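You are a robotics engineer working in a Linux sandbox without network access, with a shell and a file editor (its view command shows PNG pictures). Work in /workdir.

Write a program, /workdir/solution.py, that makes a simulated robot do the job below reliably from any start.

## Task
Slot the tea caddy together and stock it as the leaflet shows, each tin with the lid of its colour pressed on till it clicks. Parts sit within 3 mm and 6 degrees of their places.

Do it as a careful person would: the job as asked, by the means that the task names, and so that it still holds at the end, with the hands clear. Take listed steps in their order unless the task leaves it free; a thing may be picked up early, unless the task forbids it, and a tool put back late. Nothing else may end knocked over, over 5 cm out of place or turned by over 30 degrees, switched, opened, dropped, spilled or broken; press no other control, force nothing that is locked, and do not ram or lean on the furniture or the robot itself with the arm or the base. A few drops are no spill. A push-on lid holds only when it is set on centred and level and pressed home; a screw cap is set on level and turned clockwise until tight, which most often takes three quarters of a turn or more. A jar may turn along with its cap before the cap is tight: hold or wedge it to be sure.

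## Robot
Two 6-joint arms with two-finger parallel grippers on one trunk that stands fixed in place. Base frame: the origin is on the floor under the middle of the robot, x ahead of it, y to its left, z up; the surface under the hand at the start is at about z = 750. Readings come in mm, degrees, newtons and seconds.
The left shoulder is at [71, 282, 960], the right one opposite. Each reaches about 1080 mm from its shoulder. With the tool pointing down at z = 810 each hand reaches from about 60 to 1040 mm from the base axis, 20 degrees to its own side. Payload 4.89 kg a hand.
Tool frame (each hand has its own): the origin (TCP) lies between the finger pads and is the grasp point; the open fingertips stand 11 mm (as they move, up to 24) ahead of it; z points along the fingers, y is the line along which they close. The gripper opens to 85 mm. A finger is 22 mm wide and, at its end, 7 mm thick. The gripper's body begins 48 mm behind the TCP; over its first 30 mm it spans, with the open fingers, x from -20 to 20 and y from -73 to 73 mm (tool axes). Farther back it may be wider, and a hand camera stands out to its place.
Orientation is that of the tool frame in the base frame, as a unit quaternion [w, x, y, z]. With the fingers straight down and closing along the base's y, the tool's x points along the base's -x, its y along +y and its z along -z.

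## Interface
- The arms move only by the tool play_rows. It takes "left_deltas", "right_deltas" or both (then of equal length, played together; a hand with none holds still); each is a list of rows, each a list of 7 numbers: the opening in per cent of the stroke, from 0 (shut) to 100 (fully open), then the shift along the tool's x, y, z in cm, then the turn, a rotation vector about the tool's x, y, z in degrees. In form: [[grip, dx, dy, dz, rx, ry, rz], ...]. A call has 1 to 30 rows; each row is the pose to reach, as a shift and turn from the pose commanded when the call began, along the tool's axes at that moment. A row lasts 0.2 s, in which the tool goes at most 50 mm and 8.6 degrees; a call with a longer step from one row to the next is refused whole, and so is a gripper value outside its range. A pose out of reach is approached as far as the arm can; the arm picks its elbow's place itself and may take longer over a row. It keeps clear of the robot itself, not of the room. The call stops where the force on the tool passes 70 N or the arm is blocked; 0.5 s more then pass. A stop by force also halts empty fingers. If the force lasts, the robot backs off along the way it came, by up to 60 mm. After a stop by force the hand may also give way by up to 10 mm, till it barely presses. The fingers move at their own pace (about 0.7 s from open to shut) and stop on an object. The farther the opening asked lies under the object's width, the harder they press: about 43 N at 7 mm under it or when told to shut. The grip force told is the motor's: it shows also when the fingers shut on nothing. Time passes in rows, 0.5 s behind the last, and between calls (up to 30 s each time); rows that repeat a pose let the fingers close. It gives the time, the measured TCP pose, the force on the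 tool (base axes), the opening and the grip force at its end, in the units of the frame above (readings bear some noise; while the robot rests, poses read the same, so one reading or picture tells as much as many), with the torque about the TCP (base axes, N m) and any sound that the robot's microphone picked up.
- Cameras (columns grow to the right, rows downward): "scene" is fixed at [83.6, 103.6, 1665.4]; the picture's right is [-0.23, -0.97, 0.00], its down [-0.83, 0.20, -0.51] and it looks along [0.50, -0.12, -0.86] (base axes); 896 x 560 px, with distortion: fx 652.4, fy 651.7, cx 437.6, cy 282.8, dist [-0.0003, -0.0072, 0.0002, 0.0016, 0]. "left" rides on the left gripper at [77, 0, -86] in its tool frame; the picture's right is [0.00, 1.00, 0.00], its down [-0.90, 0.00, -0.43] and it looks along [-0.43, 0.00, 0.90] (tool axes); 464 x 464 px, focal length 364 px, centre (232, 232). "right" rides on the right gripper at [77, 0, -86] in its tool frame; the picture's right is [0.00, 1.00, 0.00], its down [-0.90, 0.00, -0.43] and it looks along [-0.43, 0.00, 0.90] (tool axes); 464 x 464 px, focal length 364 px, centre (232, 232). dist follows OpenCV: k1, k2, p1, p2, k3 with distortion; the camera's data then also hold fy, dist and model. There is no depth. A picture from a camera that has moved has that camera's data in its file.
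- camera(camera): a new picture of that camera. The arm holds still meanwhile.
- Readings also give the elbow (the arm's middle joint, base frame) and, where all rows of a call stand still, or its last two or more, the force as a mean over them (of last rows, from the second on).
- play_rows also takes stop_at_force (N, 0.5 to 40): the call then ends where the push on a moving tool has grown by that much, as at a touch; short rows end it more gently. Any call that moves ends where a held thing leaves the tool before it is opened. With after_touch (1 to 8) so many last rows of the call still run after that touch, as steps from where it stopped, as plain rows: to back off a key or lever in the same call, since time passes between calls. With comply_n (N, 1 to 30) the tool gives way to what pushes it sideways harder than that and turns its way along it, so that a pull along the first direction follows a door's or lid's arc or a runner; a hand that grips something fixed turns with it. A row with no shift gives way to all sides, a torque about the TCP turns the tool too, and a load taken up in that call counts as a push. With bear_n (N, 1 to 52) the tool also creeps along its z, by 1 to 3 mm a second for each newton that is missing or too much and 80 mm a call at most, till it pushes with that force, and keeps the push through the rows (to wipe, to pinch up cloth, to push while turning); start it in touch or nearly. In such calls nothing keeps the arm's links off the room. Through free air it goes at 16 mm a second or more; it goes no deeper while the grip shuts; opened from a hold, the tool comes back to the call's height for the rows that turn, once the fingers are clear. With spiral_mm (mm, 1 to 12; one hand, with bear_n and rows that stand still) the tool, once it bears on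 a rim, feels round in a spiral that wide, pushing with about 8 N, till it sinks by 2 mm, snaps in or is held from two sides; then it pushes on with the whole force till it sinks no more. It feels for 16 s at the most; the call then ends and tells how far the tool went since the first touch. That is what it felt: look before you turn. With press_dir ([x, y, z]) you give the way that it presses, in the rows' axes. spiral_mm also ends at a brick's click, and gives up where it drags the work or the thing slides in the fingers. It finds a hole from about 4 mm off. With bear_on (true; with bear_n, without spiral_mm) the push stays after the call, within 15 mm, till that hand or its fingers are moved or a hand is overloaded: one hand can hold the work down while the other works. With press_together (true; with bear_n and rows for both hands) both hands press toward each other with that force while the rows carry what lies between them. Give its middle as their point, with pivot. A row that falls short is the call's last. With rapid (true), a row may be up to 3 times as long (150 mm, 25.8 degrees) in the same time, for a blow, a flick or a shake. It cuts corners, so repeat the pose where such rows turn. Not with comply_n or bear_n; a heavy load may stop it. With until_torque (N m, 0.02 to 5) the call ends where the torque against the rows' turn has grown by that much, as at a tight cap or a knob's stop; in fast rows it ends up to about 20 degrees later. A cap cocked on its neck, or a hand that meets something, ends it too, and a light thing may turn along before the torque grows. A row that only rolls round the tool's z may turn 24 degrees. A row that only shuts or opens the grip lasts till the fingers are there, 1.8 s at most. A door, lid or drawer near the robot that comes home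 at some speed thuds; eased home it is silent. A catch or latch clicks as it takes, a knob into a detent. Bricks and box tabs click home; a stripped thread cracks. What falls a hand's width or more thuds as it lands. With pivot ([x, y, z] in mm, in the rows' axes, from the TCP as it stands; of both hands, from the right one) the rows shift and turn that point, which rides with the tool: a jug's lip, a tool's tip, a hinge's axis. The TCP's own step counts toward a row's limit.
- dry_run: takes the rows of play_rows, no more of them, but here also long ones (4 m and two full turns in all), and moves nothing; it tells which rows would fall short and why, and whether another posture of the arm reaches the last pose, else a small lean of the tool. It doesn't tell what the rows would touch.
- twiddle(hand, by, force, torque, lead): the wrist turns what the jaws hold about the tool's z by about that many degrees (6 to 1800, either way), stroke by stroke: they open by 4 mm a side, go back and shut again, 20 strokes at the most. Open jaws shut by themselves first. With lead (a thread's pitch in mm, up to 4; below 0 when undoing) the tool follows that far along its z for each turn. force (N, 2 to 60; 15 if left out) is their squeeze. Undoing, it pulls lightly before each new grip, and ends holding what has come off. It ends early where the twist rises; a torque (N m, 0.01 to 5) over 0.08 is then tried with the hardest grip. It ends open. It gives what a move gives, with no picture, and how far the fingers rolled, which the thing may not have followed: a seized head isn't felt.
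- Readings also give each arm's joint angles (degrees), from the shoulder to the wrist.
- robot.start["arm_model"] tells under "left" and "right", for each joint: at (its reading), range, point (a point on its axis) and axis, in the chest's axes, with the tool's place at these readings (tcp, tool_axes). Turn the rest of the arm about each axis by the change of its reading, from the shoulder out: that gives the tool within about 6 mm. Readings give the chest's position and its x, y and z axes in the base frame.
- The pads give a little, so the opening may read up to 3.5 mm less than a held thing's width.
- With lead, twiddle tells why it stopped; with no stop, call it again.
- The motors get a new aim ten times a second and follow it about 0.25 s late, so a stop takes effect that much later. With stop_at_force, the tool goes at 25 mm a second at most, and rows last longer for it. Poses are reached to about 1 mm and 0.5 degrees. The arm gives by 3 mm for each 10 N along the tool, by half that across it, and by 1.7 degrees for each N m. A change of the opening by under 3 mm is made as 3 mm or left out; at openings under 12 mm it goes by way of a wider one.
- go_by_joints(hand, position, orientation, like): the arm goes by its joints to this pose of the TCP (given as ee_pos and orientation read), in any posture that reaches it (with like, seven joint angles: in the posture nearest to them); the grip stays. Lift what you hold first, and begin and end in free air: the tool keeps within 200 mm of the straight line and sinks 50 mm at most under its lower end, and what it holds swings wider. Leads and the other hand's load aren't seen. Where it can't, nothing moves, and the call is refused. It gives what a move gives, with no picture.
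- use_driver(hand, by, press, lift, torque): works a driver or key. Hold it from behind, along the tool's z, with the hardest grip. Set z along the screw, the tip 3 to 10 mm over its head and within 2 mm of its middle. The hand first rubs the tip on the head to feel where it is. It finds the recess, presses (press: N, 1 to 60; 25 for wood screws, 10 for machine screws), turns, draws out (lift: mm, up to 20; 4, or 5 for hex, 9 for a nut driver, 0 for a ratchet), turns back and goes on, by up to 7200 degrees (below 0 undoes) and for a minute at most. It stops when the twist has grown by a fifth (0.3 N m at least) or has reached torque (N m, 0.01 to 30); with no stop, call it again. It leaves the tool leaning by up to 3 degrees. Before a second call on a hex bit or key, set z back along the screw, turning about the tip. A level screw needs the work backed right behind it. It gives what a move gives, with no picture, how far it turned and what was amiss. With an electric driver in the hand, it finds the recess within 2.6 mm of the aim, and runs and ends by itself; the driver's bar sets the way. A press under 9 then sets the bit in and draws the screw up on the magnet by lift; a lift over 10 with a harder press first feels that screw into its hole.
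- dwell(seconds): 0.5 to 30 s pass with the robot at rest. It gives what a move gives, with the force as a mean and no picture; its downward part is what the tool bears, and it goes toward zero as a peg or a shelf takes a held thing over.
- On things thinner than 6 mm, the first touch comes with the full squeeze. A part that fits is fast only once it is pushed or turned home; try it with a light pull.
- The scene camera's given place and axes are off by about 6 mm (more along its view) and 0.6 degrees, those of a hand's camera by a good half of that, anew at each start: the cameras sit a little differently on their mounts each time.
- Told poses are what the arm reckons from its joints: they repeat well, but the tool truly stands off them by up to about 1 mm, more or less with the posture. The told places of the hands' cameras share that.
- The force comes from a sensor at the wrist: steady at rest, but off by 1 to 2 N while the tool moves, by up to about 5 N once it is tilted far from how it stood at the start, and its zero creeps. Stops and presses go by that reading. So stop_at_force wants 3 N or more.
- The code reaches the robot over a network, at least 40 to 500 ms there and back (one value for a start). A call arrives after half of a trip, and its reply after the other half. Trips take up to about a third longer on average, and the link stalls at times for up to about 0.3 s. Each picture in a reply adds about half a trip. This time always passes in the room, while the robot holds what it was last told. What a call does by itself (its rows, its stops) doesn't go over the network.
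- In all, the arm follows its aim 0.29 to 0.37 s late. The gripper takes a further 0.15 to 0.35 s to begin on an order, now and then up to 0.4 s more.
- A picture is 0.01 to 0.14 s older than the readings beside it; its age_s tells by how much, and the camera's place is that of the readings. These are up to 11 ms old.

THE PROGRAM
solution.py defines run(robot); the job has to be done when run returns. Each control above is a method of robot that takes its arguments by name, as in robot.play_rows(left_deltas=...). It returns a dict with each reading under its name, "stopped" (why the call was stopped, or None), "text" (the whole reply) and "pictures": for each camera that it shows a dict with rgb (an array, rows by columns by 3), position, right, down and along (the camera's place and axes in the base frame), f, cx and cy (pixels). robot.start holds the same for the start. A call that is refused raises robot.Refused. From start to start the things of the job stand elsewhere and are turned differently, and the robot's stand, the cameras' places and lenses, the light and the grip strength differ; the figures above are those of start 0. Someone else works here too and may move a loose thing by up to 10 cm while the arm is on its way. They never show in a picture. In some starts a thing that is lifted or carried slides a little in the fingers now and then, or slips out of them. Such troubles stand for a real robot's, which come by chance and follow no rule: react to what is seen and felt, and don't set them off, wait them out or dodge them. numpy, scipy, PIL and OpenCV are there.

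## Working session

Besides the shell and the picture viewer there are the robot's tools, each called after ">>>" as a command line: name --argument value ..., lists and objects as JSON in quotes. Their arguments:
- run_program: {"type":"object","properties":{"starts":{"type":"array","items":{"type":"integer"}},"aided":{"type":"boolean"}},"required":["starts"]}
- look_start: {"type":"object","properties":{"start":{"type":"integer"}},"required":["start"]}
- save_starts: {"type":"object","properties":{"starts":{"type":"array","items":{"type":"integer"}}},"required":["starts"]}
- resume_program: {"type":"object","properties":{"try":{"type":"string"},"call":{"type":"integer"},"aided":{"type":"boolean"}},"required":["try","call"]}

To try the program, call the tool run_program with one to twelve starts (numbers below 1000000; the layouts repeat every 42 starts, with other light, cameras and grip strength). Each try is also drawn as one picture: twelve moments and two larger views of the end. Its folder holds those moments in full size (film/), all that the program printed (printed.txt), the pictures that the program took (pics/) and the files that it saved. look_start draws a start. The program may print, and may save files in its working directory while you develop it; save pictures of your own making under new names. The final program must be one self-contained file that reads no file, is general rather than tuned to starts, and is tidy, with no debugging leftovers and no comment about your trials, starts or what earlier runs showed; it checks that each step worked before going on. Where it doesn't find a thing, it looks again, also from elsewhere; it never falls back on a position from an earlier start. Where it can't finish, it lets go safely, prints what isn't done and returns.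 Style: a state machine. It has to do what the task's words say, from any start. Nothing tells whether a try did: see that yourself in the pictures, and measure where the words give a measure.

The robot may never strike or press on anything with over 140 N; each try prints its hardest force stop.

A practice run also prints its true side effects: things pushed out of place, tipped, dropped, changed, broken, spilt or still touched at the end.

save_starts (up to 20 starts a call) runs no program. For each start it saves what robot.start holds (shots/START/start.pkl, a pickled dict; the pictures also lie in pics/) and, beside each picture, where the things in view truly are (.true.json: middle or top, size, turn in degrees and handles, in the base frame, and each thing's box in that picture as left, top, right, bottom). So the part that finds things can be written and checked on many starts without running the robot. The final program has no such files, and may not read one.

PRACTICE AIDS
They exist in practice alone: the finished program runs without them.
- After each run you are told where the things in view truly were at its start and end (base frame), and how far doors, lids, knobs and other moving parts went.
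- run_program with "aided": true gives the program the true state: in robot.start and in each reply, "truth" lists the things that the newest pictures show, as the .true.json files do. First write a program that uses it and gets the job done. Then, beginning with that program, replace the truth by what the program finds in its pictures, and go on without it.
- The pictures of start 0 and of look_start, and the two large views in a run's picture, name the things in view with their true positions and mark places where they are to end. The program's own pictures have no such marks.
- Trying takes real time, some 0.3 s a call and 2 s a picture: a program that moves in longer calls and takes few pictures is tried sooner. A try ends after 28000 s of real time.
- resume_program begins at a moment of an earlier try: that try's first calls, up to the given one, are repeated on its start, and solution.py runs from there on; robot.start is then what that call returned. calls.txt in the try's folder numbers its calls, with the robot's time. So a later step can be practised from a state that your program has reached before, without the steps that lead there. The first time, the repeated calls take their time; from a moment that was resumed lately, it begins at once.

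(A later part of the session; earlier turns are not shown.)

```bash
cd /workdir && python dev/sum.py 38 | cut -c1-520; awk '/sight red tin/{f=1} f' runs/038_start178/log.txt | cut -c1-170 | head -16; grep -A12 -E '^#(298|299|300) ' runs/038_start178/trace.txt | grep -E '^#|left_ee|right_ee|opening|heard|stopped' | cut -c1-200
```

```text
038_start151 worst 1.6 stopovers 3: blue name clip off 2.8,-0.0,0.1; recover@304 fingers missed red tin; survey@308 red tin?; [0.89 , 0]; recover@406 blue pot slipped; survey@409 blue pot?; [0.86  90]
038_start172 worst 1.1 stopovers 4: recover@62 short wall slipped; recover@171 tall wall slipped; replan@258 white name clip; green lid off 2.1,0.0,0.0
038_start173 worst 1.0 stopovers 2: recover@191 tall wall slipped; survey@197 tall wall?; [0.91 , 4]; replan@254 brown name clip; red lid off 1.8,0.0,0.0
038_start174 worst 1.7 stopovers 1: survey@49 None; short wall 168 stopped in row 2 (left hand): it sank and bears again, or is held from two sid; long wall grope; survey@217 long wall?; [0.78 , 1]; relocate base [4.3, 3.2]; survey@236 long wall?; [0.86 , 1]; white name clip off 2.5,0.7,0.1; amiss yellow tin; survey@399 yellow tin?; [0.68 , 0]; recover@449 yellow tin is no longer where it was; green lid off 3.0,0.0,0.0; red lid off 1.8,0.0,0.0; yellow lid grope; yellow lid off 2.3,0.0,0.0; blue pot off 2.2,-0.0,0.0
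038_start175 worst 1.1 stopovers 2: recover@308 red tin is no longer where it was; survey@312 red tin?; [0.98 , 0]; recover@347 yellow tin slipped; survey@350 yellow tin?; [0.89  90]; yellow tin off 1.7,-0.0,0.0
038_start176 worst 1.5 stopovers 2: 
038_start177 worst 1.2 stopovers 3: replan@232 white name clip; yellow lid off 2.3,0.0,0.0; survey@431 white pot?; [0.94 , 0]
038_start178 worst 1.2 stopovers 2: replan@60 short wall; short wall 67 stopped in row 2 (left hand): it sank and bears again, or is held from two side; recover@300 red tin slipped; heard 301 thud, thud; survey@303 red tin?; [0.0 als]; survey@310 red tin?; [0.0 als]; survey@326 red tin?; [0.0 als]; survey@354 red tin?; [0.0 als]; survey@370 red tin?; [0.0 als]; survey@398 red tin?; [0.0 als]; survey@414 red tin?; [0.0 als]; survey@442 red tin?; [0.0 als]; survey@458 red tin?; [0.0 als]
038_start179 worst 1.4 stopovers 1: recover@172 long wall slipped; replan@321 green lid; green lid off 2.0,0.0,0.0; red lid off 0.8,1.3,1.2; press@371 red lid; red lid off 1.3,0.0,0.0; press@379 red lid; red lid off 1.9,1.9,1.3; recover@407 yellow lid slipped; survey@411 yellow lid?; [0.98 , 0]; blue pot off 2.8,0.0,0.0; recover@500 white name clip cannot be got at; recover@503 white name clip cannot be got at; recover@506 white name clip cannot be got at; recover@509 white name clip cannot be got at; recover@512 w
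038_start180 worst 1.5 stopovers 2: white name clip off 2.8,-0.0,0.2; yellow tin off 1.8,0.0,0.0
038_start181 worst 1.5 stopovers 2: replan@214 white name clip; brown pot off 3.6,-0.0,0.0
038_start182 worst 1.2 stopovers 4: 
sight red tin call 201 pic 59 t 461 
   fit red tin 1 0.91 [0.6, 0.0]
   plan left STOPOVER 6.8 lean 15 open 63.0
   fit_level 1 0.8 [0.5, 0.0]
   fit red tin 2 0.85 [1.8, 1.3]
   fit_held [0.0, 0.7, -0.1]
   feel 6 True 0.2 [0.6, -0.4, 0.9]
   fit red tin 1 0.98 [3.2, 0.3]
sight white name clip call 217 pic 63 t 500 
   fit white name clip 1 0.98 [0.2, 0.2]
   slot None
   slot 0.004
   plan left final 12.5 lean 38 open 22.0
   fit_level 1 0.96 [0.3, 0.1]
   fit white name clip 2 0.95 [0.1, 0.1]
   fit_held [0.1, 0.6, -0.1]
#298 play_rows [('stop_at_force', 8)]
left_ee_pos: [629.2, 445.3, 835.8]
left_opening: 58.4
right_ee_pos: [292.1, -614.0, 1120.1]
right_opening: 85.2
#299 play_rows []
left_ee_pos: [629.0, 445.2, 836.3]
left_opening: 47.6
right_ee_pos: [292.0, -614.1, 1120.1]
right_opening: 85.2
#300 play_rows []
left_ee_pos: [629.0, 444.9, 929.7]
left_opening: 31.2
right_ee_pos: [291.9, -614.1, 1120.1]
right_opening: 85.2
stopped in row 6 (left hand): the held thing left the tool; the commanded pose is now the measured one
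#301 play_rows []
```

```bash
cd /workdir && awk '/sight white name clip/{f=1} f' runs/038_start179/log.txt | cut -c1-170 | head -32; echo ...; awk '/^review/{f=1} f' runs/038_start179/log.txt | cut -c1-170 | head -24
```

```text
sight white name clip call 208 pic 60 t 432 
   fit white name clip 1 0.99 [0.3, 0.3]
   slot None
   slot 0.023
   plan left final 11.1 lean 28 open 22.0
   fit_level 1 1.0 [0.6, 0.1]
   fit white name clip 2 0.97 [0.3, 0.0]
   fit_held [0.1, 0.1, -0.0]
   feel 6 True 0.2 [-0.4, 0.5, 2.0]
   feel 25 False -5.4 [-1.1, 0.5, 22.3]
   fit_level 1 1.0 [1.5, 0.0]
   fit white name clip 1 1.0 [1.2, 0.3]
   fit_level 2 0.96 [1.4, 0.0]
   fit white name clip 2 0.98 [0.9, 0.3]
   error [1.4, 0.0, 0.0] True
sight brown name clip call 228 pic 65 t 481 
   fit brown name clip 1 0.92 [0.4, 0.3]
   slot None
   slot 0.013
   plan left final 7.5 lean 0 open 22.0
   fit_level 1 0.82 [0.4, 0.4]
   fit brown name clip 2 0.86 [0.0, 0.3]
   fit_held [-0.4, 0.4, 1.1]
   feel 6 True -0.1 [0.2, 1.2, 0.7]
   feel 25 False -4.6 [-1.9, 1.6, 21.9]
   fit_level 1 0.77 [0.4, 0.0]
   fit brown name clip 1 0.77 [0.9, 1.8]
   error [0.4, 0.0, 0.0] True
sight blue name clip call 245 pic 69 t 522 
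   fit blue name clip 1 1.0 [0.6, 0.1]
   slot None
   slot 0.01
...
review blue pot call 490 pic 133 t 1026 
   fit_level 2 0.99 [2.8, 0.1]
   fit white name clip 2 0.98 [1.5, 0.2]
   fit_level 1 0.94 [2.7, 0.1]
   fit white name clip 1 0.99 [1.2, 1.7]
   fit_level 2 0.9 [2.8, 0.0]
   fit white name clip 2 0.91 [1.1, 1.0]
   error [2.8, 0.0, 0.0] False
sight white name clip call 498 pic 137 t 1040 
   fit white name clip 1 0.95 [0.9, 1.4]
   slot None
   slot None
recover white name clip call 500 pic 138 t 1043 the white name clip cannot be got at
sight white name clip call 501 pic 138 t 1051 
   fit white name clip 1 1.0 [0.5, 1.1]
   slot None
   slot None
recover white name clip call 503 pic 139 t 1053 the white name clip cannot be got at
sight white name clip call 504 pic 139 t 1064 
   fit white name clip 1 1.0 [0.4, 1.3]
   slot None
   slot None
recover white name clip call 506 pic 140 t 1066 the white name clip cannot be got at
sight white name clip call 507 pic 140 t 1077 
```

```bash
cd /workdir && wc -l src/*.py && cat src/i_plan.py
```

```text
    90 src/a_head.py
   117 src/b_solid.py
   285 src/c_arm.py
   286 src/d_view.py
   100 src/e_parts.py
    88 src/f_find.py
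   211 src/g_stock.py
   339 src/h_cell.py
   243 src/i_plan.py
   554 src/z_job.py
  2313 total

# ---------------------------------------------------------------- planning a move

# Fingers that come askew to a thing need slack in their opening, and they give it a twist as they shut.
Grasp = collections.namedtuple("Grasp", "tool width cost twist slack", defaults=[np.eye(4), 0.0])
# Of a kind of part: the turns that leave it the same, its grasps, the heights over its seat at which it enters
# and below which it cannot be caught on an edge, the push that takes it home, and its play there.
Kind = collections.namedtuple("Kind", "turns grasps entry engaged push play")
Plan = collections.namedtuple("Plan", "arm grasp opening turn target cost")
APPROACH, JAW_PLAY, RELEASE_PLAY, LEAST_GAP = 75.0, 11.0, 6.5, 0.7
RUN_UP, SHOVE = 22.0, 34.0


def pinch(tip, axes, width, cost):
    """The grasp that brings the middle of the fingertips to tip when they have closed to width."""
    return Grasp(pose(np.asarray(tip) - fingertip(width) * axes[:, 2], axes), width, cost)


def from_above(width, floors, leans, places=(0,), yaw=0.0, cost=0.0):
    """Grasps whose fingertips reach down to one of the floors, the first of which is the best."""
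    return [pinch((x, 0, floor + FINGER_HALF_WIDTH * abs(np.sin(np.radians(lean)))), hand_down(yaw, lean), width,
                  cost + abs(lean) / 6 + abs(floor - floors[0]) / 2 + abs(x) / 6)
            for floor, lean, x in itertools.product(floors, leans, places)]


def slanted_clip_grasps():
    """Grasps by a clip's ends that keep clear of the table both while it lies and when it stands."""
    grasps = []
    for slant, back, side in itertools.product((25, 35, 45, 55, 65), (0, 3), (90, -90)):
        sine, cosine = np.sin(np.radians(slant)), np.cos(np.radians(slant))
        tip = (0, 4.0 - back - FINGER_HALF_WIDTH * cosine, 1.5 + FINGER_HALF_WIDTH * sine)
        grasps.append(pinch(tip, turn(X * slant) @ hand_down(side), 40, back + abs(slant - 45) / 10))
    return grasps


def all_round_grasps(shape, places=(0,)):
    """Grasps across a round thing from every slant, which keep clear of the table whichever way up it is."""
    (radius, _, middle), grasps = shape.solids[0].half, []
    for lean, depth, place in itertools.product(range(-175, 180, 10), (8, 1), places):
        sine, cosine = np.sin(np.radians(lean)), np.cos(np.radians(lean))
        rise = max(1.5 + FINGER_HALF_WIDTH * abs(sine) - middle, 0) * np.sign(cosine) * (abs(cosine) > 0.4)
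        grasps.append(pinch((depth * sine, 0, middle + rise + place), hand_down(0, lean), 2 * radius,
                            abs(abs(lean) % 90 - 45) / 10 + 8 - depth + abs(place) / 4))
    return grasps


def scooping_grasps(wall):
    """Grasps by the faces of a fallen wall, at its top edge or a corner, with the fingers pitched to clear what it lies on."""
    (end, _, middle), depth, grasps = wall.solids[0].half, 15.0, []
    entries = list(itertools.product((0, end - 30, end - 9, 30 - end, 9 - end), (0, 20, -20)))
    entries += [(side * end, -side * lean) for side in (1, -1) for lean in (25, 45, 65)]
    for (x, lean), pitch in itertools.product(entries, (0, 20, -20, 33, -33)):
        pivot = pose((x, 0, 2 * middle), hand_down(0, lean)) @ pose(depth / 2 * Z)
        grasp = pinch(apply(pivot, depth / 2 * Z), pivot[:3, :3], 5, abs(x) / 20 + abs(lean) / 10 + abs(pitch) / 2)
        grasps.append(grasp._replace(twist=pivot @ pose(axes=turn(X * pitch)) @ inv(pivot),
                                     slack=depth * abs(np.tan(np.radians(pitch)))))
    return grasps


def edge_grasps(wall):
    """Grasps across a fallen wall from its top edge to its bottom edge, if the fingers open that far."""
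    end, _, middle = wall.solids[0].half
    places = (0, 30, -30, end - 26, 26 - end, end - 6, 6 - end) if 2 * middle < STROKE else ()
    return [pinch((x, side * (depth - FINGER_HALF_WIDTH * abs(np.sin(np.radians(lean)))), middle),
                  turn(X * 90 * side) @ hand_down(0, lean), 2 * middle, abs(x) / 10 + abs(lean) / 3 + 4 - depth)
            for x, side, depth, lean in itertools.product(places, (1, -1), (4, 1.2), (0, 12, -12))]


LEANS = (0, 15, -15, 28, -28, 38, -38, 48, -48)
ROUND, TWO_WAYS = np.arange(0, 360, 15), (0, 180)
KINDS = {SHORT_WALL: Kind(TWO_WAYS, from_above(5, (30,), LEANS, (0, 24, -24, 44, -44)), 14, 6.5, 18, (0.5, 0.3, 0.1)),
         LONG_WALL: Kind(TWO_WAYS, from_above(5, (20,), LEANS), 44, 16, 22, (0.5, 0.3, 0.1)),
         TALL_WALL: Kind(TWO_WAYS, from_above(5, (78,), LEANS), 44, 16, 22, (0.5, 0.3, 0.1)),
         TIN: Kind(ROUND, from_above(52, (48.5, 53), LEANS) + from_above(48, (65,), (0,), cost=1), 44, 14, 0, (5, 5, 0)),
         POT: Kind(ROUND, from_above(50, (49, 56), LEANS), 48, 14, 0, (5, 5, 0)),
         LID: Kind(ROUND, from_above(54.6, (2, 5, 7.5), LEANS), 11, 4.5, 22, (3, 3, 0)),
         CLIP: Kind(TWO_WAYS, from_above(11, (5, 9), LEANS, (0, 9, -9)), 18, 10, 25, (10, 0.6, 0.5))}
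END_GRASPS = from_above(40, (4, 9), LEANS, yaw=90)
SLANTED_GRASPS = slanted_clip_grasps()
LYING_GRASPS = [pinch((0, depth - FINGER_HALF_WIDTH * abs(np.sin(np.radians(lean))), CLIP_HEIGHT / 2),
                      turn(X * 90) @ hand_down(yaw, lean), 40 if yaw % 180 else CLIP_HEIGHT, 4 - depth + abs(lean) / 6)
                for depth in (3.5, 1.0) for yaw in (90, 270, 0, 180) for lean in LEANS[:5]]
TWISTING_GRASPS = [Grasp(grasp.tool, grasp.width, grasp.cost + abs(yaw) / 5, flat((0, 0, 0), yaw), 40 * abs(np.sin(np.radians(yaw))))
                   for grasp in from_above(11, (4,), LEANS) for yaw in (22, -22, 42, -42)]
# The grasps with which a fallen thing is stood up, and those with which it is laid down elsewhere first.
RIGHTING = {CLIP: SLANTED_GRASPS, **{shape: all_round_grasps(shape) for shape in (TIN, POT, LID)},
            **{wall: scooping_grasps(wall) for wall in WALL_NAMES}}
SHIFTING = {LID: RIGHTING[LID], **{shape: all_round_grasps(shape, (0, 20, -20)) for shape in (TIN, POT)},
            **{wall: edge_grasps(wall) for wall in WALL_NAMES},
            CLIP: LYING_GRASPS + [grasp._replace(tool=flipped(CLIP, np.eye(4)) @ grasp.tool) for grasp in SLANTED_GRASPS]}
# Places on the table at which a lying wall juts out over the edge with a top corner.
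BRINKS = np.array([flat(place, yaw + skew) for along in range(130, 560, 70) for skew in (25, -25)
                   for place, yaw in (((along, 24, 0), 0), ((24, along, 0), -90))])


def jaws(width, play):
    """An opening that leaves this much play; the gripper does not go straight to the smallest ones."""
    return max(width + play, 12.5)


def headroom(thing, T):
    """How far a thing is raised from T to be clear of its place and of all that may stand on the table."""
    return max(KINDS[thing.shape].entry + 45, TABLE_Z + 100 - T[2, 3])


class Planner:
    """Chooses the arm and the grasp with which a thing can be both picked up and put down."""

    def __init__(self, cell, thing, ignoring=()):
        self.cell, self.thing, self.kind = cell, thing, KINDS[thing.shape]
        self.room = cell.room((thing, *ignoring))
        self.turns = np.array([flat((0, 0, 0), angle) for angle in self.kind.turns])
        self.most_cant = 1.0 if thing.shape in RACK_WALLS else 0.6

    def cheapest(self, arm, poses, ways, opening, start):
        """The least cost of working at one of the tool poses, coming and going by the ways, and that pose's index."""
        stops = [poses + np.c_[way, np.zeros(len(poses))][:, :, None] * (0, 0, 0, 1) for way in ways]
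        spare = np.min([arm.arm_clearance(stop, self.room) for stop in [poses] + stops], 0)
        swing = np.degrees(Rotation.from_matrix(start[:3, :3].T @ poses[:, :3, :3]).magnitude())
        other = self.cell.other(arm)
        crowded = arm.arm_clearance(poses, other.solids(next(other.perches()))) < 10
        cant = np.abs(poses[:, 2, 1])
        bounds = np.maximum(20 - spare, 0) / 6 + swing / 150 + 8 * crowded + 25 * cant ** 2
        bounds[(spare <= 0) | (poses[:, 2, 2] > -0.3) | (cant > self.most_cant)] = np.inf
        points, best = hand_points(round(opening)), (np.inf, 0)
        if self.thing.shape in RACK_WALLS:
            points = np.vstack([points, jaw_points(opening)])
        for i in bounds.argsort():
            if bounds[i] + 2 >= best[0]:
                break
            gap = arm.hand_clearance(poses[i], points, self.room)[0]
            if gap > LEAST_GAP:
                path = [between(poses[i], stop[i], share) for stop in stops for share in (0.1, 0.25, 0.5, 1)]
                passing = arm.hand_clearance(path, points, self.room).min()
                if passing > LEAST_GAP:
                    best = min(best, (bounds[i] + 12 / min(passing, 8) + 4 / min(gap, 8), i))
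        return best

    def pick(self, arm, grasp, T):
        """The cost of taking the thing from T with this grasp, and the turn and the opening that go with it."""
        poses = T @ self.turns @ grasp.twist @ grasp.tool
        ways = [-APPROACH * poses[:, :3, 2], np.tile(headroom(self.thing, T) * Z, (len(poses), 1))]
        span = grasp.width + grasp.slack
        for play, extra in ((JAW_PLAY, 0), (RELEASE_PLAY, 4)):
            cost, i = self.cheapest(arm, poses, ways, jaws(span, play), arm.aim)
            if cost < np.inf:
                break
        return cost + extra, self.turns[i], jaws(span, play)

    def place(self, arm, in_hand, width, targets, start):
        """The cost of the best way to put the thing, held like this, on one of the targets, and its pose there."""
        places = (np.array(targets)[:, None] @ self.turns).reshape(-1, 4, 4)
        ways = [np.array([headroom(self.thing, T) * Z for T in places])]
        cost, i = self.cheapest(arm, places @ inv(in_hand), ways, jaws(width, RELEASE_PLAY), start)
        return cost, places[i]

    def plan(self, grasps, targets, source=None):
        """The cheapest plan that takes the thing to one of the targets, or None."""
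        source = self.thing.T if source is None else source
        best, least = None, np.inf
        options = [(grasp.cost + (4 if arm.side < 0 else 0), arm, grasp) for arm in self.cell.arms if arm.calibrated
                   for grasp in grasps]
        for cost, arm, grasp in sorted(options, key=lambda option: option[0]):
            if cost + 4 > least or not len(targets):
                break
            picking, turned, opening = self.pick(arm, grasp, source)
            if cost + picking + 2 < least:
                placing, target = self.place(arm, inv(grasp.tool), grasp.width, targets, source @ turned @ grasp.tool)
                if cost + picking + placing < least:
                    least = cost + picking + placing
                    best = Plan(arm, grasp, opening, turned, target, least)
        return best

    def free_spots(self, radius, count=5):
        """Places on the table or the tray with the most room round them, well within reach."""
        cell = self.cell
        u, v = np.meshgrid(np.arange(60, TABLE_WIDTH - 60, 15), np.arange(45, 520, 15))
        places = apply(cell.table.T, np.stack([u, v, 0 * u], -1).reshape(-1, 3))
        beyond = np.abs(apply(inv(cell.tray.T), places))[:, :2] - TRAY.solids[0].half[:2]
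        places[:, 2] += TRAY_TOP * (beyond.max(1) < 0)
        solids = [s for s in self.room if s.distance(places - 3 * Z).min() > 0 or s.T[2, 3] > TABLE_Z + TRAY_TOP]
        room = nearest(places + 10 * Z, solids, 110.0)
        merits = np.where((np.abs(beyond.max(1)) > 34) & (room > radius), room, -np.inf)
        span = np.linalg.norm(places - cell.left.shoulder, axis=1)
        merits -= np.maximum(np.maximum(span - 800, 380 - span), 0) / 2
        spots = []
        while len(spots) < count and merits.max() > -np.inf:
            spots.append(places[merits.argmax()])
            merits[np.linalg.norm(places - spots[-1], axis=1) < 70] = -np.inf
        return spots

    def resting_places(self, lying=False):
        """Poses in which the thing can be set down for a while."""
        cell, shape = self.cell, self.thing.shape
        stance = pose(axes=turn(X * 90 * lying)) @ pose(-shape.solids[0].T[:3, 3])
        if shape in RACK_WALLS:
            places = ([resting(shape, T @ stance, cell.platforms())[0] for T in cell.table.T @ BRINKS] if lying else
                      [cell.rack.T @ rack_slot(i) for i in range(len(RACK_WALLS))])
            others = [solid for other in (cell.things([cell.table]) if lying else cell.riders(cell.rack))
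                      if other is not self.thing for solid in other.solids]
            gaps = [nearest(apply(T, shape.skin), others, 20.0 if lying else 85.0).min() for T in places]
            return [T for T, gap in zip(places, gaps) if gap > max(max(gaps) - 5, 8)]
        yaws = range(0, 360, 30) if lying else range(0, 180, 30) if shape is CLIP else (0,)
        spots = self.free_spots(60 if lying and shape in (TIN, POT) else 42)
        return [resting(shape, flat(spot, yaw) @ stance, cell.platforms()[:1])[0] for spot in spots for yaw in yaws]

    def stopover(self, goal=None):
        """A plan that sets the thing down out of the way, and so that it can go on from there to goal; or None."""
        def first(grasps, places, good):
            while places:
                plan = self.plan(grasps, places)
                if plan is None or good(plan.target):
                    return plan
                places = [T for T in places if min(max(apart(T @ turned, plan.target)) for turned in self.turns) > 1]
            return None

        def handy(T):
            return goal is None or self.plan(self.kind.grasps, [goal], T) is not None

        def rightable(T):
            return self.plan(RIGHTING[shape], stands, T) is not None

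        shape, stands = self.thing.shape, self.resting_places()
        if shape in RACK_WALLS and self.thing.T[2, 2] > 0.98:
            return first(self.kind.grasps, stands, handy)
        if shape not in RACK_WALLS and upright(self.thing.T):
            free = nearest(self.thing.middle, self.cell.tray.solids[1:]) > 25
            others = END_GRASPS + TWISTING_GRASPS * int(free) if shape is CLIP else []
            return first(self.kind.grasps + others, stands, handy) or first(RIGHTING[shape], stands, handy)
        return first(RIGHTING[shape], stands, handy) or first(SHIFTING[shape], self.resting_places(lying=True), rightable)

    def shove(self):
        """An arm, where its shut fingertips start, and the way in which they push a leaning wall along its length; or None."""
        (end, _, middle), T, options = self.thing.shape.solids[0].half, self.thing.T, []
        for side, arm in itertools.product((1, -1), self.cell.arms):
            way = -side * unit(T[:3, 0] * (1, 1, 0))
            foot = min((apply(T, (side * end, 0, z)) for z in (8, 2 * middle - 8)), key=lambda point: point[2])
            starts = np.array([pose(foot - RUN_UP * way + fingertip(0) * Z, hand_down(heading(way) + yaw)) for yaw in (90, -90)])
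            cost, i = self.cheapest(arm, starts, [np.tile(by, (2, 1)) for by in ((RUN_UP + SHOVE) * way, APPROACH * Z)], 0, arm.aim)
            if arm.calibrated and cost < np.inf and nearest(self.thing.middle + (end + SHOVE) * way, self.room) > 20:
                options.append((cost, arm, starts[i], way))
        return min(options, key=lambda option: option[0])[1:] if options else None
```

```bash
cd /workdir && sed -n 1,420p src/z_job.py
```

```text
# ---------------------------------------------------------------- the job

# Where on the table the hand's camera looks, and along which line of sight: at first, and if something is still missing.
SURVEY = [(400, 70, (0.1, 0, -1)), (610, 80, (0.4, 0, -1)), (570, 300, (0.4, 0.1, -1)), (440, 260, (0, 0, -1)),
          (540, 430, (0.35, 0.45, -1)), (380, 500, (0, 0.7, -1)), (200, 400, (0, 0.1, -1)), (200, 400, (0.5, 0.2, -1))]
SECOND_SURVEY = [(100, 300, (0, 0, -1)), (200, 100, (0, 0, -1)), (360, 60, (0, 0.5, -1)), (520, 50, (0, 0.4, -1)),
                 (650, 50, (0.2, 0.3, -1)), (650, 200, (0.2, -0.4, -1)), (650, 380, (0.2, 0, -1)), (500, 200, (-0.3, 0, -1)),
                 (600, 540, (0.2, 0.2, -1)), (400, 420, (0, 0, -1)), (400, 560, (-0.2, 0.8, -1))]
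MOST_STATES, MOST_SETBACKS, MOST_TRIES, MOST_MISSES = 1000, 30, 12, 4
HEIGHT_TOLERANCE, TURN_TOLERANCE = 2.3, 4.5
# How far beside its place a part may be left: after one look, after two, and at the most if it is hard to set right.
PLAIN_LEEWAY, LEAST_LEEWAY, MOST_LEEWAY = 1.1, 1.7, 2.5


class Step:
    """One part of the leaflet: a thing and its place on the base; of a lid, also the tin that it closes."""

    def __init__(self, thing, base, place, tin=None):
        self.thing, self.base, self.place, self.tin = thing, base, place, tin
        self.done = self.clicked = self.checked = False
        self.tries = self.presses = 0
        self.leeway = LEAST_LEEWAY

    @property
    def goal(self):
        return self.base.T @ self.place

    @property
    def unpressed(self):
        return self.tin is not None and not self.clicked

    @property
    def aim(self):
        """Where the thing is brought: to its goal, but a loose lid to just where its tin stands."""
        return shifted(self.goal, (self.tin.T - self.goal)[:3, 3] * (1, 1, 0)) if self.unpressed else self.goal

    def error(self, T):
        """How far the middle of the thing at T is beside and above its goal, and by what angle it is turned."""
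        shape, offset = self.thing.shape, inv(self.goal) @ T
        x, y, z = apply(offset, shape.solids[0].T[:3, 3]) - shape.solids[0].T[:3, 3]
        yaw = 0.0 if shape.solids[0].cylinder else wrap(heading(offset[:3, 0]), 180)
        return np.hypot(x, y), z, np.hypot(angle_between(offset[:3, 2], Z), yaw)

    def sits(self, T, leeway=None):
        beside, above, angle = self.error(T)
        return beside < (leeway or self.leeway) and abs(above) < HEIGHT_TOLERANCE and angle < TURN_TOLERANCE

    def wants_sliding(self):
        return self.thing.shape not in RACK_WALLS and not self.unpressed and self.sits(self.thing.T, leeway=9)

    def wants_pressing(self):
        beside, above, angle = self.error(self.thing.T)
        proud = self.unpressed or above > HEIGHT_TOLERANCE or angle > TURN_TOLERANCE
        return self.thing.shape in (CLIP, LID) and self.presses < 3 and proud and beside < 3 and -3 < above < 9 and angle < 12


class Job:
    """The state machine: each state is a method that returns the next one."""

    def __init__(self, robot):
        self.cell = Cell(robot)
        self.arm = self.cell.left
        self.views, self.rounds, self.steps = [], [], []
        self.step = self.thing = self.plan = self.target = self.origin = None
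        self.final, self.relocated, self.misses, self.setbacks, self.trouble = False, False, 0, 0, None

    def advance(self, state):
        try:
            return state()
        except (Trouble, ValueError, self.cell.robot.Refused) as trouble:
            self.trouble = trouble
            self.setbacks += 8 if isinstance(trouble, Lost) else 1
            return self.recover if self.setbacks <= MOST_SETBACKS else self.finish

    # Getting to know the table

    def find_caddy(self):
        cell, arm = self.cell, self.cell.left
        below = arm.shoulder * (1, 0.4, 0) + (400, 0, TABLE_Z)
        hint = locate_base(View(cell.robot.camera(camera="scene")["pictures"]["scene"]))
        places = ([] if hint is None else [hint[:3, 3]]) + [below + (0, y, 0) for y in (0, -200, 200, 400)]
        for place in places:
            views = [cell.look(arm, place, 480, toward=-Z)]
            base = locate_base(views[0])
            if base is None:
                continue
            views.append(cell.look(arm, apply(base, (-40, -20, 0)), 480, toward=-Z, unlike=views, spread=15))
            base, _ = refine(GROOVED_BASE, base, views, ON_TABLE, reaches=(6, 3, 2))
            table = locate_table(base, views)
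            if table is not None:
                cell.base.T, cell.table.T, self.views = base, table, views
                cell.unexplored = [STOCK_AREA.moved(table), LEAFLET_AREA.moved(table)]
                return self.calibrate
        raise Trouble("the base is not to be seen")

    def calibrate(self):
        self.views += self.cell.calibrate(self.cell.left)
        self.rounds = [SURVEY, SECOND_SURVEY]
        return self.survey

    def survey(self):
        cell, table = self.cell, self.cell.table.T
        if not self.rounds:
            raise Trouble(self.trouble)
        for u, v, toward in self.rounds.pop(0):
            try:
                self.views.append(cell.look(cell.left, apply(table, (u, v, 20)), 370, toward=table[:3, :3] @ toward))
            except NoWay:
                continue
        return self.find_stock if self.steps else self.map_fixtures

    def map_fixtures(self):
        cell, views = self.cell, self.views
        known = cell.base.solids
        table, _ = refine(TABLE, cell.table.T, views, (5, 5, 0.5, 0, 0, 1), known, (4, 2))
        found = []
        for shape, start, span in ((FULL_RACK, RACK_ON_TABLE, 60), (TRAY, TRAY_ON_TABLE, 40), (LEAFLET, LEAFLET_ON_TABLE, 70)):
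            T, support = locate_fixture(shape, table @ start, views, known, span)
            if support < 0.3:
                self.trouble = "the rack, the tray or the leaflet is not to be seen"
                return self.survey
            known += shape.at(T)
            found.append(T)
        height = (found[0][2, 3] + cell.base.T[2, 3]) / 2
        for thing, T in zip((cell.table, cell.rack, cell.tray, cell.leaflet), [table] + found):
            thing.T = flat((*T[:2, 3], height), heading(T[:3, 0]))
        cell.parts = [Thing(WALL_NAMES[shape], shape, cell.rack.T @ rack_slot(i), "wood") for i, shape in enumerate(RACK_WALLS)]
        cell.balance(cell.left, views)
        return self.list_steps

    def list_steps(self):
        cell = self.cell
        cell.leaflet.T, teas, sundries = read_leaflet(cell.leaflet.T, self.views, cell.hiders([cell.leaflet]))
        if teas is None or sundries is None:
            self.trouble = "the leaflet cannot be read"
            return self.survey
        walls = cell.parts[::-1]
        tins = [Thing(f"{colour} tin", TIN, colour=colour) for colour in teas]
        lids = [Thing(f"{colour} lid", LID, colour=colour) for colour in teas]
        pots = [Thing(f"{colour} pot", POT, colour=colour) for colour in sundries]
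        clips = [Thing(f"{colour} name clip", CLIP, colour=colour) for colour in sundries]
        cell.parts += lids + tins + pots + clips

        def row(things, y, z, under=(None,) * 3):
            return [Step(thing, cell.base, flat((x, y, z)), tin) for thing, x, tin in zip(things, (-PITCH, 0, PITCH), under)]

        self.steps = ([Step(wall, cell.base, place) for wall, (_, place) in zip(walls, WALL_PLACES)]
                      + row(clips, -PITCH, WALL_TOP - CLIP_DEPTH) + row(tins, PITCH / 2, BASE_TOP)
                      + row(lids, PITCH / 2, BASE_TOP + LID_SEAT, tins) + row(pots, -PITCH / 2, BASE_TOP))
        return self.find_stock

    def find_stock(self):
        """Looks in the views for all parts whose place is not known, and takes a closer look at doubtful ones."""
        cell = self.cell
        for thing in [part for part in cell.parts if part.T is None]:
            for looks in range(4):
                thing.T, merit = cell.find(thing, self.views)
                if merit > SURE or merit < 0.25 or looks == 3:
                    break
                self.views.append(cell.inspect(cell.left, thing, self.views[-1:]))
                thing.T = None
            thing.T, thing.seen = thing.T if merit > (SURE if self.rounds else SEEN) else None, True
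        if self.rounds and any(part.T is None for part in cell.parts):
            return self.survey
        cell.unexplored = []
        return self.next_step if cell.right.calibrated or self.step else self.calibrate_right

    def calibrate_right(self):
        """Calibrates the right hand while the base is still bare; where that fails, the left one works alone."""
        cell, arm = self.cell, self.cell.right
        for _ in range(2):
            try:
                cell.balance(arm, [cell.look(arm, apply(cell.tray.T, -50 * X), 370, without=cell.parts)])
                cell.calibrate(arm)
                break
            except Trouble:
                cell.relocate(cell.left, cell.base)
        return self.next_step

    def lose(self, thing):
        """Starts a search for a part that is not where it was thought to be: round that place, then all over the table."""
        cell = self.cell
        self.trouble, self.setbacks = f"the {thing.name} is not to be found", self.setbacks + (1 if thing.T is not None else 8)
        self.views, self.rounds = [], [SURVEY, SECOND_SURVEY]
        if thing.T is not None:
            thing.lost_at = thing.middle
            u, v, _ = apply(inv(cell.table.T), thing.lost_at)
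            self.rounds.insert(0, [(u, v, (0, 0, -1)), (u - 40, v + 50, (0.4, -0.2, -1)), (u + 40, v - 50, (0.2, 0.4, -1))])
        thing.T, cell.unexplored = None, [STOCK_AREA.moved(cell.table.T)]
        return self.survey if self.setbacks <= MOST_SETBACKS else self.finish

    def bear_out(self, thing):
        """Looks closely at a part, twice if need be, and notes its pose. Returns whether it is there."""
        cell, self.views = self.cell, []
        for _ in range(2):
            self.views.append(cell.inspect(cell.left, thing, self.views))
            for carrier in (cell.base, cell.rack):
                if thing in cell.riders(carrier) and cell.has_moved(cell.left, carrier, self.views):
                    self.views = [cell.inspect(cell.left, thing)]
            T, merit = cell.fit(thing, self.views)
            if merit > CLEAR or merit < 0.25:
                break
        there = merit > (SEEN if thing.seen else SURE)
        if there:
            thing.T, thing.seen = T, True
        return there

    # Carrying out a step

    def next_step(self):
        self.step = next((step for step in self.steps if not step.done), None)
        if self.step is None:
            return self.review
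        self.thing = self.step.thing
        return self.sight if self.thing.T is not None else self.lose(self.thing)

    def sight(self):
        """Makes sure of the thing and of its neighbours."""
        cell, thing, step = self.cell, self.thing, self.step
        if not self.bear_out(thing):
            return self.lose(thing)
        if thing is step.thing and not step.checked and (step.sits(thing.T) or step.wants_pressing()):
            self.final = True
            return self.check
        if thing.shape in (CLIP, LID, POT):
            self.orient(thing)
        views, placed = self.views, [step.thing for step in self.steps if step.done]
        near = [part for part in cell.things([thing] + placed)
                if part in cell.parts and np.linalg.norm(part.middle - thing.middle) < 180]
        for part in cell.amiss(near, views):
            if not self.bear_out(part):
                return self.lose(part)
        self.views = views
        return self.choose

    def orient(self, thing):
        """Makes the pose of a clip, a lid or a pot tell which of its ends is the open one."""
        cell = self.cell
        if abs(thing.T[2, 2]) < 0.8:
            self.views.append(cell.inspect(cell.left, thing, self.views))
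            thing.T, _ = cell.fit(thing, self.views)
        thing.T = right_way_up(thing.shape, thing.T, self.views, cell.hiders([thing]))

    def choose(self):
        """Plans the next move: to the goal, else with a wall that is alike, else to a handier place, else of a neighbour."""
        cell, thing, step = self.cell, self.thing, self.step
        planner, wanted = Planner(cell, thing), thing is step.thing
        step.tries += 1
        if step.tries > MOST_TRIES:
            return self.finish
        self.plan = planner.plan(KINDS[thing.shape].grasps, [step.aim]) if wanted else None
        self.final = self.plan is not None
        if wanted and not self.final and self.swap_walls():
            return self.next_step
        self.plan = self.plan or planner.stopover(step.aim if wanted else None)
        if self.plan:
            self.arm, thing.T = self.plan.arm, thing.T @ self.plan.turn
            self.head_for(self.plan.target)
            return self.pick
        if thing.shape in RACK_WALLS and 0.3 < abs(thing.T[2, 2]) < 0.95 and planner.shove():
            return self.shove
        placed = [step.thing for step in self.steps if step.done]
        others = [part for part in cell.things([thing] + placed) if part in cell.parts]
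        others.sort(key=lambda part: part.solids[0].distance(thing.middle))
        for count in range(1, 4):
            for chosen in itertools.combinations(others[:5], count):
                if Planner(cell, thing, chosen).stopover():
                    self.thing = next((other for other in chosen if Planner(cell, other).stopover()), chosen[0])
                    return self.sight
        raise Trouble(f"the {thing.name} cannot be got at")

    def swap_walls(self):
        """Lets a wall of the same kind that is easy to get at do for the step's own. Returns whether there is one."""
        step, wall = self.step, self.step.thing
        if wall.shape not in RACK_WALLS or nearest(apply(step.aim, wall.shape.skin), wall.solids).min() < 20:
            return False
        for later in self.steps:
            alike = later.thing.shape is wall.shape and later.thing is not wall and later.thing.T is not None
            if alike and not later.done and Planner(self.cell, later.thing).plan(KINDS[wall.shape].grasps, [step.aim]):
                step.thing, later.thing = later.thing, wall
                return True
        return False

    def shove(self):
        """Frees an end of a wall that leans on another one."""
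        self.arm, start, way = Planner(self.cell, self.thing).shove()
        arm, goal = self.arm, shifted(start, (RUN_UP + SHOVE) * way)
        self.reach(shifted(start, APPROACH * Z), 0)
        if not arm.feel(start, goal, force=10, step=4.5):
            self.thing.T = shifted(self.thing.T, SHOVE * way)
        arm.move(shifted(arm.aim, APPROACH * Z - 5 * way), step=20)
        return self.sight

    def head_for(self, target):
        self.target = inv(self.step.aim) @ target if self.final else target

    @property
    def destination(self):
        return self.step.aim @ self.target if self.final else self.target

    def reach(self, goal, grip=None):
        try:
            self.cell.go(self.arm, goal, grip)
        except NoWay:
            self.arm.bar(goal)
            raise

    def pick(self):
        cell, arm, thing, grasp = self.cell, self.arm, self.thing, self.plan.grasp
        twist, thing.seen = grasp.twist, False
        self.reach(thing.T @ twist @ grasp.tool @ pose(-APPROACH * Z), self.plan.opening)
        view = arm.picture()
        T, merit = cell.fit_level(thing, thing.T, [view])
        if merit < SEEN or np.linalg.norm(apply(T, thing.shape.solids[0].T[:3, 3]) - thing.middle) > 5:
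            raise Trouble(f"the {thing.name} is no longer where it was")
        thing.T, _ = cell.fit(thing, self.views + [view])
        if arm is cell.right:
            thing.T, _ = cell.fit_level(thing, thing.T, [view])
        tool = thing.T @ twist @ grasp.tool
        if arm.feel(tool @ pose(-50 * Z), tool, force=8, step=4.5) and apart(arm.tool, tool)[0] > 3.5:
            raise Trouble(f"a finger met something beside the {thing.name}")
        arm.set_grip(0)
        if not arm.holds(grasp.width, grasp.slack):
            arm.set_grip(min(max(self.plan.opening, arm.opening + RELEASE_PLAY), STROKE))
            raise Trouble(f"the fingers missed the {thing.name}")
        thing.T = thing.T @ twist
        thing.in_hand, thing.width, arm.load = inv(arm.aim) @ thing.T, grasp.width, thing
        self.origin, self.misses, self.relocated, self.step.checked = thing.T, 0, False, False
        if self.final and self.step.wants_sliding():
            return self.slide
        arm.move(shifted(arm.aim, headroom(thing, thing.T) * Z), step=20)
        return self.carry

    def slide(self):
        """Shifts a part that is down in the caddy already to the middle of its place."""
        self.arm.feel(shifted(self.arm.aim, (self.destination - self.thing.T)[:3, 3] * (1, 1, 0)), force=10, step=1.5)
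        return self.release

    def carry(self):
        """Brings the thing over its destination and looks at both from there."""
        cell, arm, thing, step = self.cell, self.arm, self.thing, self.step
        self.reach(shifted(self.destination, headroom(thing, self.destination) * Z) @ inv(thing.in_hand))
        view, before = arm.picture(), thing.in_hand
        in_hand = cell.fit_held(thing, view)
        thing.in_hand = before if in_hand is None else in_hand
        if self.final and not cell.follow(cell.base, [view]) and not self.relocated:
            self.relocated = True
            cell.relocate(arm, cell.base)
            return self.replan
        if self.final and step.unpressed:
            T, merit = cell.fit_level(step.tin, step.tin.T, [view])
            if merit > SURE:
                step.tin.T = between(step.tin.T, T, 0.6)
        gap, angle = apart(before, thing.in_hand)
        return self.replan if gap > 5 or angle > 4 else self.insert

    def replan(self):
        """Checks that the destination can still be reached with the thing as it is held now."""
        arm, thing = self.arm, self.thing
        cost, target = Planner(self.cell, thing).place(arm, thing.in_hand, thing.width, [self.destination], arm.aim)
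        if self.final and (cost == np.inf or self.misses > 2):
            return self.put_back
        if cost < np.inf:
            self.head_for(target)
        return self.carry

    def put_back(self):
        """Gives up the destination for now and chooses a place where the thing can be let go."""
        arm, thing = self.arm, self.thing
        planner = Planner(self.cell, thing)
        cost, target = planner.place(arm, thing.in_hand, thing.width, [self.origin], arm.aim)
        if cost == np.inf or apart(self.origin, self.destination)[0] < 1:
            places = [T for T in planner.resting_places() if apart(T, self.destination)[0] > 20]
            cost, target = planner.place(arm, thing.in_hand, thing.width, places or [self.origin], arm.aim)
        self.final, self.target = False, target if cost < np.inf else self.origin
        return self.carry

    def insert(self):
        """Lowers the thing until it touches, works it in if it has caught on an edge, and pushes it home."""
        arm, thing, kind = self.arm, self.thing, KINDS[self.thing.shape]
        seat = self.destination @ inv(thing.in_hand)
        fitted = thing.shape in RACK_WALLS or self.final and kind.push > 0
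        engaged = kind.engaged if self.final else 10.5 if fitted else 14
        arm.heard.clear()

        def caught():
            """Lowers on, slowly at the last. Returns whether the thing has stopped short of its seat."""
            if not (arm.aim[2, 3] > seat[2, 3] + 7 and arm.feel(lifted(arm.aim, seat[2, 3] + 6), force=7, step=4.5)):
                arm.feel(lifted(arm.aim, seat[2, 3] - 9), force=6, step=1.5)
            return arm.tool[2, 3] - seat[2, 3] > engaged and not arm.heard_click()

        if not (self.final and thing.shape is SHORT_WALL and self.tip_in()):
            arm.move(shifted(seat, (kind.entry + 25) * Z), step=20)
        for gropes in itertools.count():
            if not caught():
                break
            if gropes == 2 * fitted:
                self.misses, self.relocated = self.misses + 1, False
                if self.misses > MOST_MISSES and not self.final:
                    break
                arm.move(lifted(arm.aim, max(seat[2, 3] + headroom(thing, self.destination), arm.aim[2, 3] + 20)), step=20)
                return self.carry if self.misses % 2 else self.put_back
            arm.grope(3.5)
        if self.final and kind.push:
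            arm.feel(shifted(arm.aim, -(3 + 0.4 * kind.push) * Z), force=kind.push, step=1.5)
        return self.release

    def tip_in(self):
        """Sets one end of a wall into its groove and slides it up to the groove's end, so that the other end fits too."""
        arm, wall = self.arm, self.thing

        def by_end(end):
            return lambda along, up, angle: self.destination @ nudged(end, (along, 0, up, 0, angle, 0)) @ inv(end) @ inv(wall.in_hand)

        ways = [by_end(flat((0, 0, 0), yaw) @ pose(wall.shape.solids[0].half[0] * X)) for yaw in TWO_WAYS]
        tipped = max(ways, key=lambda way: arm.arm_clearance(way(0, 4, 3), self.cell.room())[0])
        arm.move(tipped(-2.5, 30, 3), step=20)
        if arm.feel(tipped(-2.5, 4.5, 3), force=8, step=3):
            return False
```

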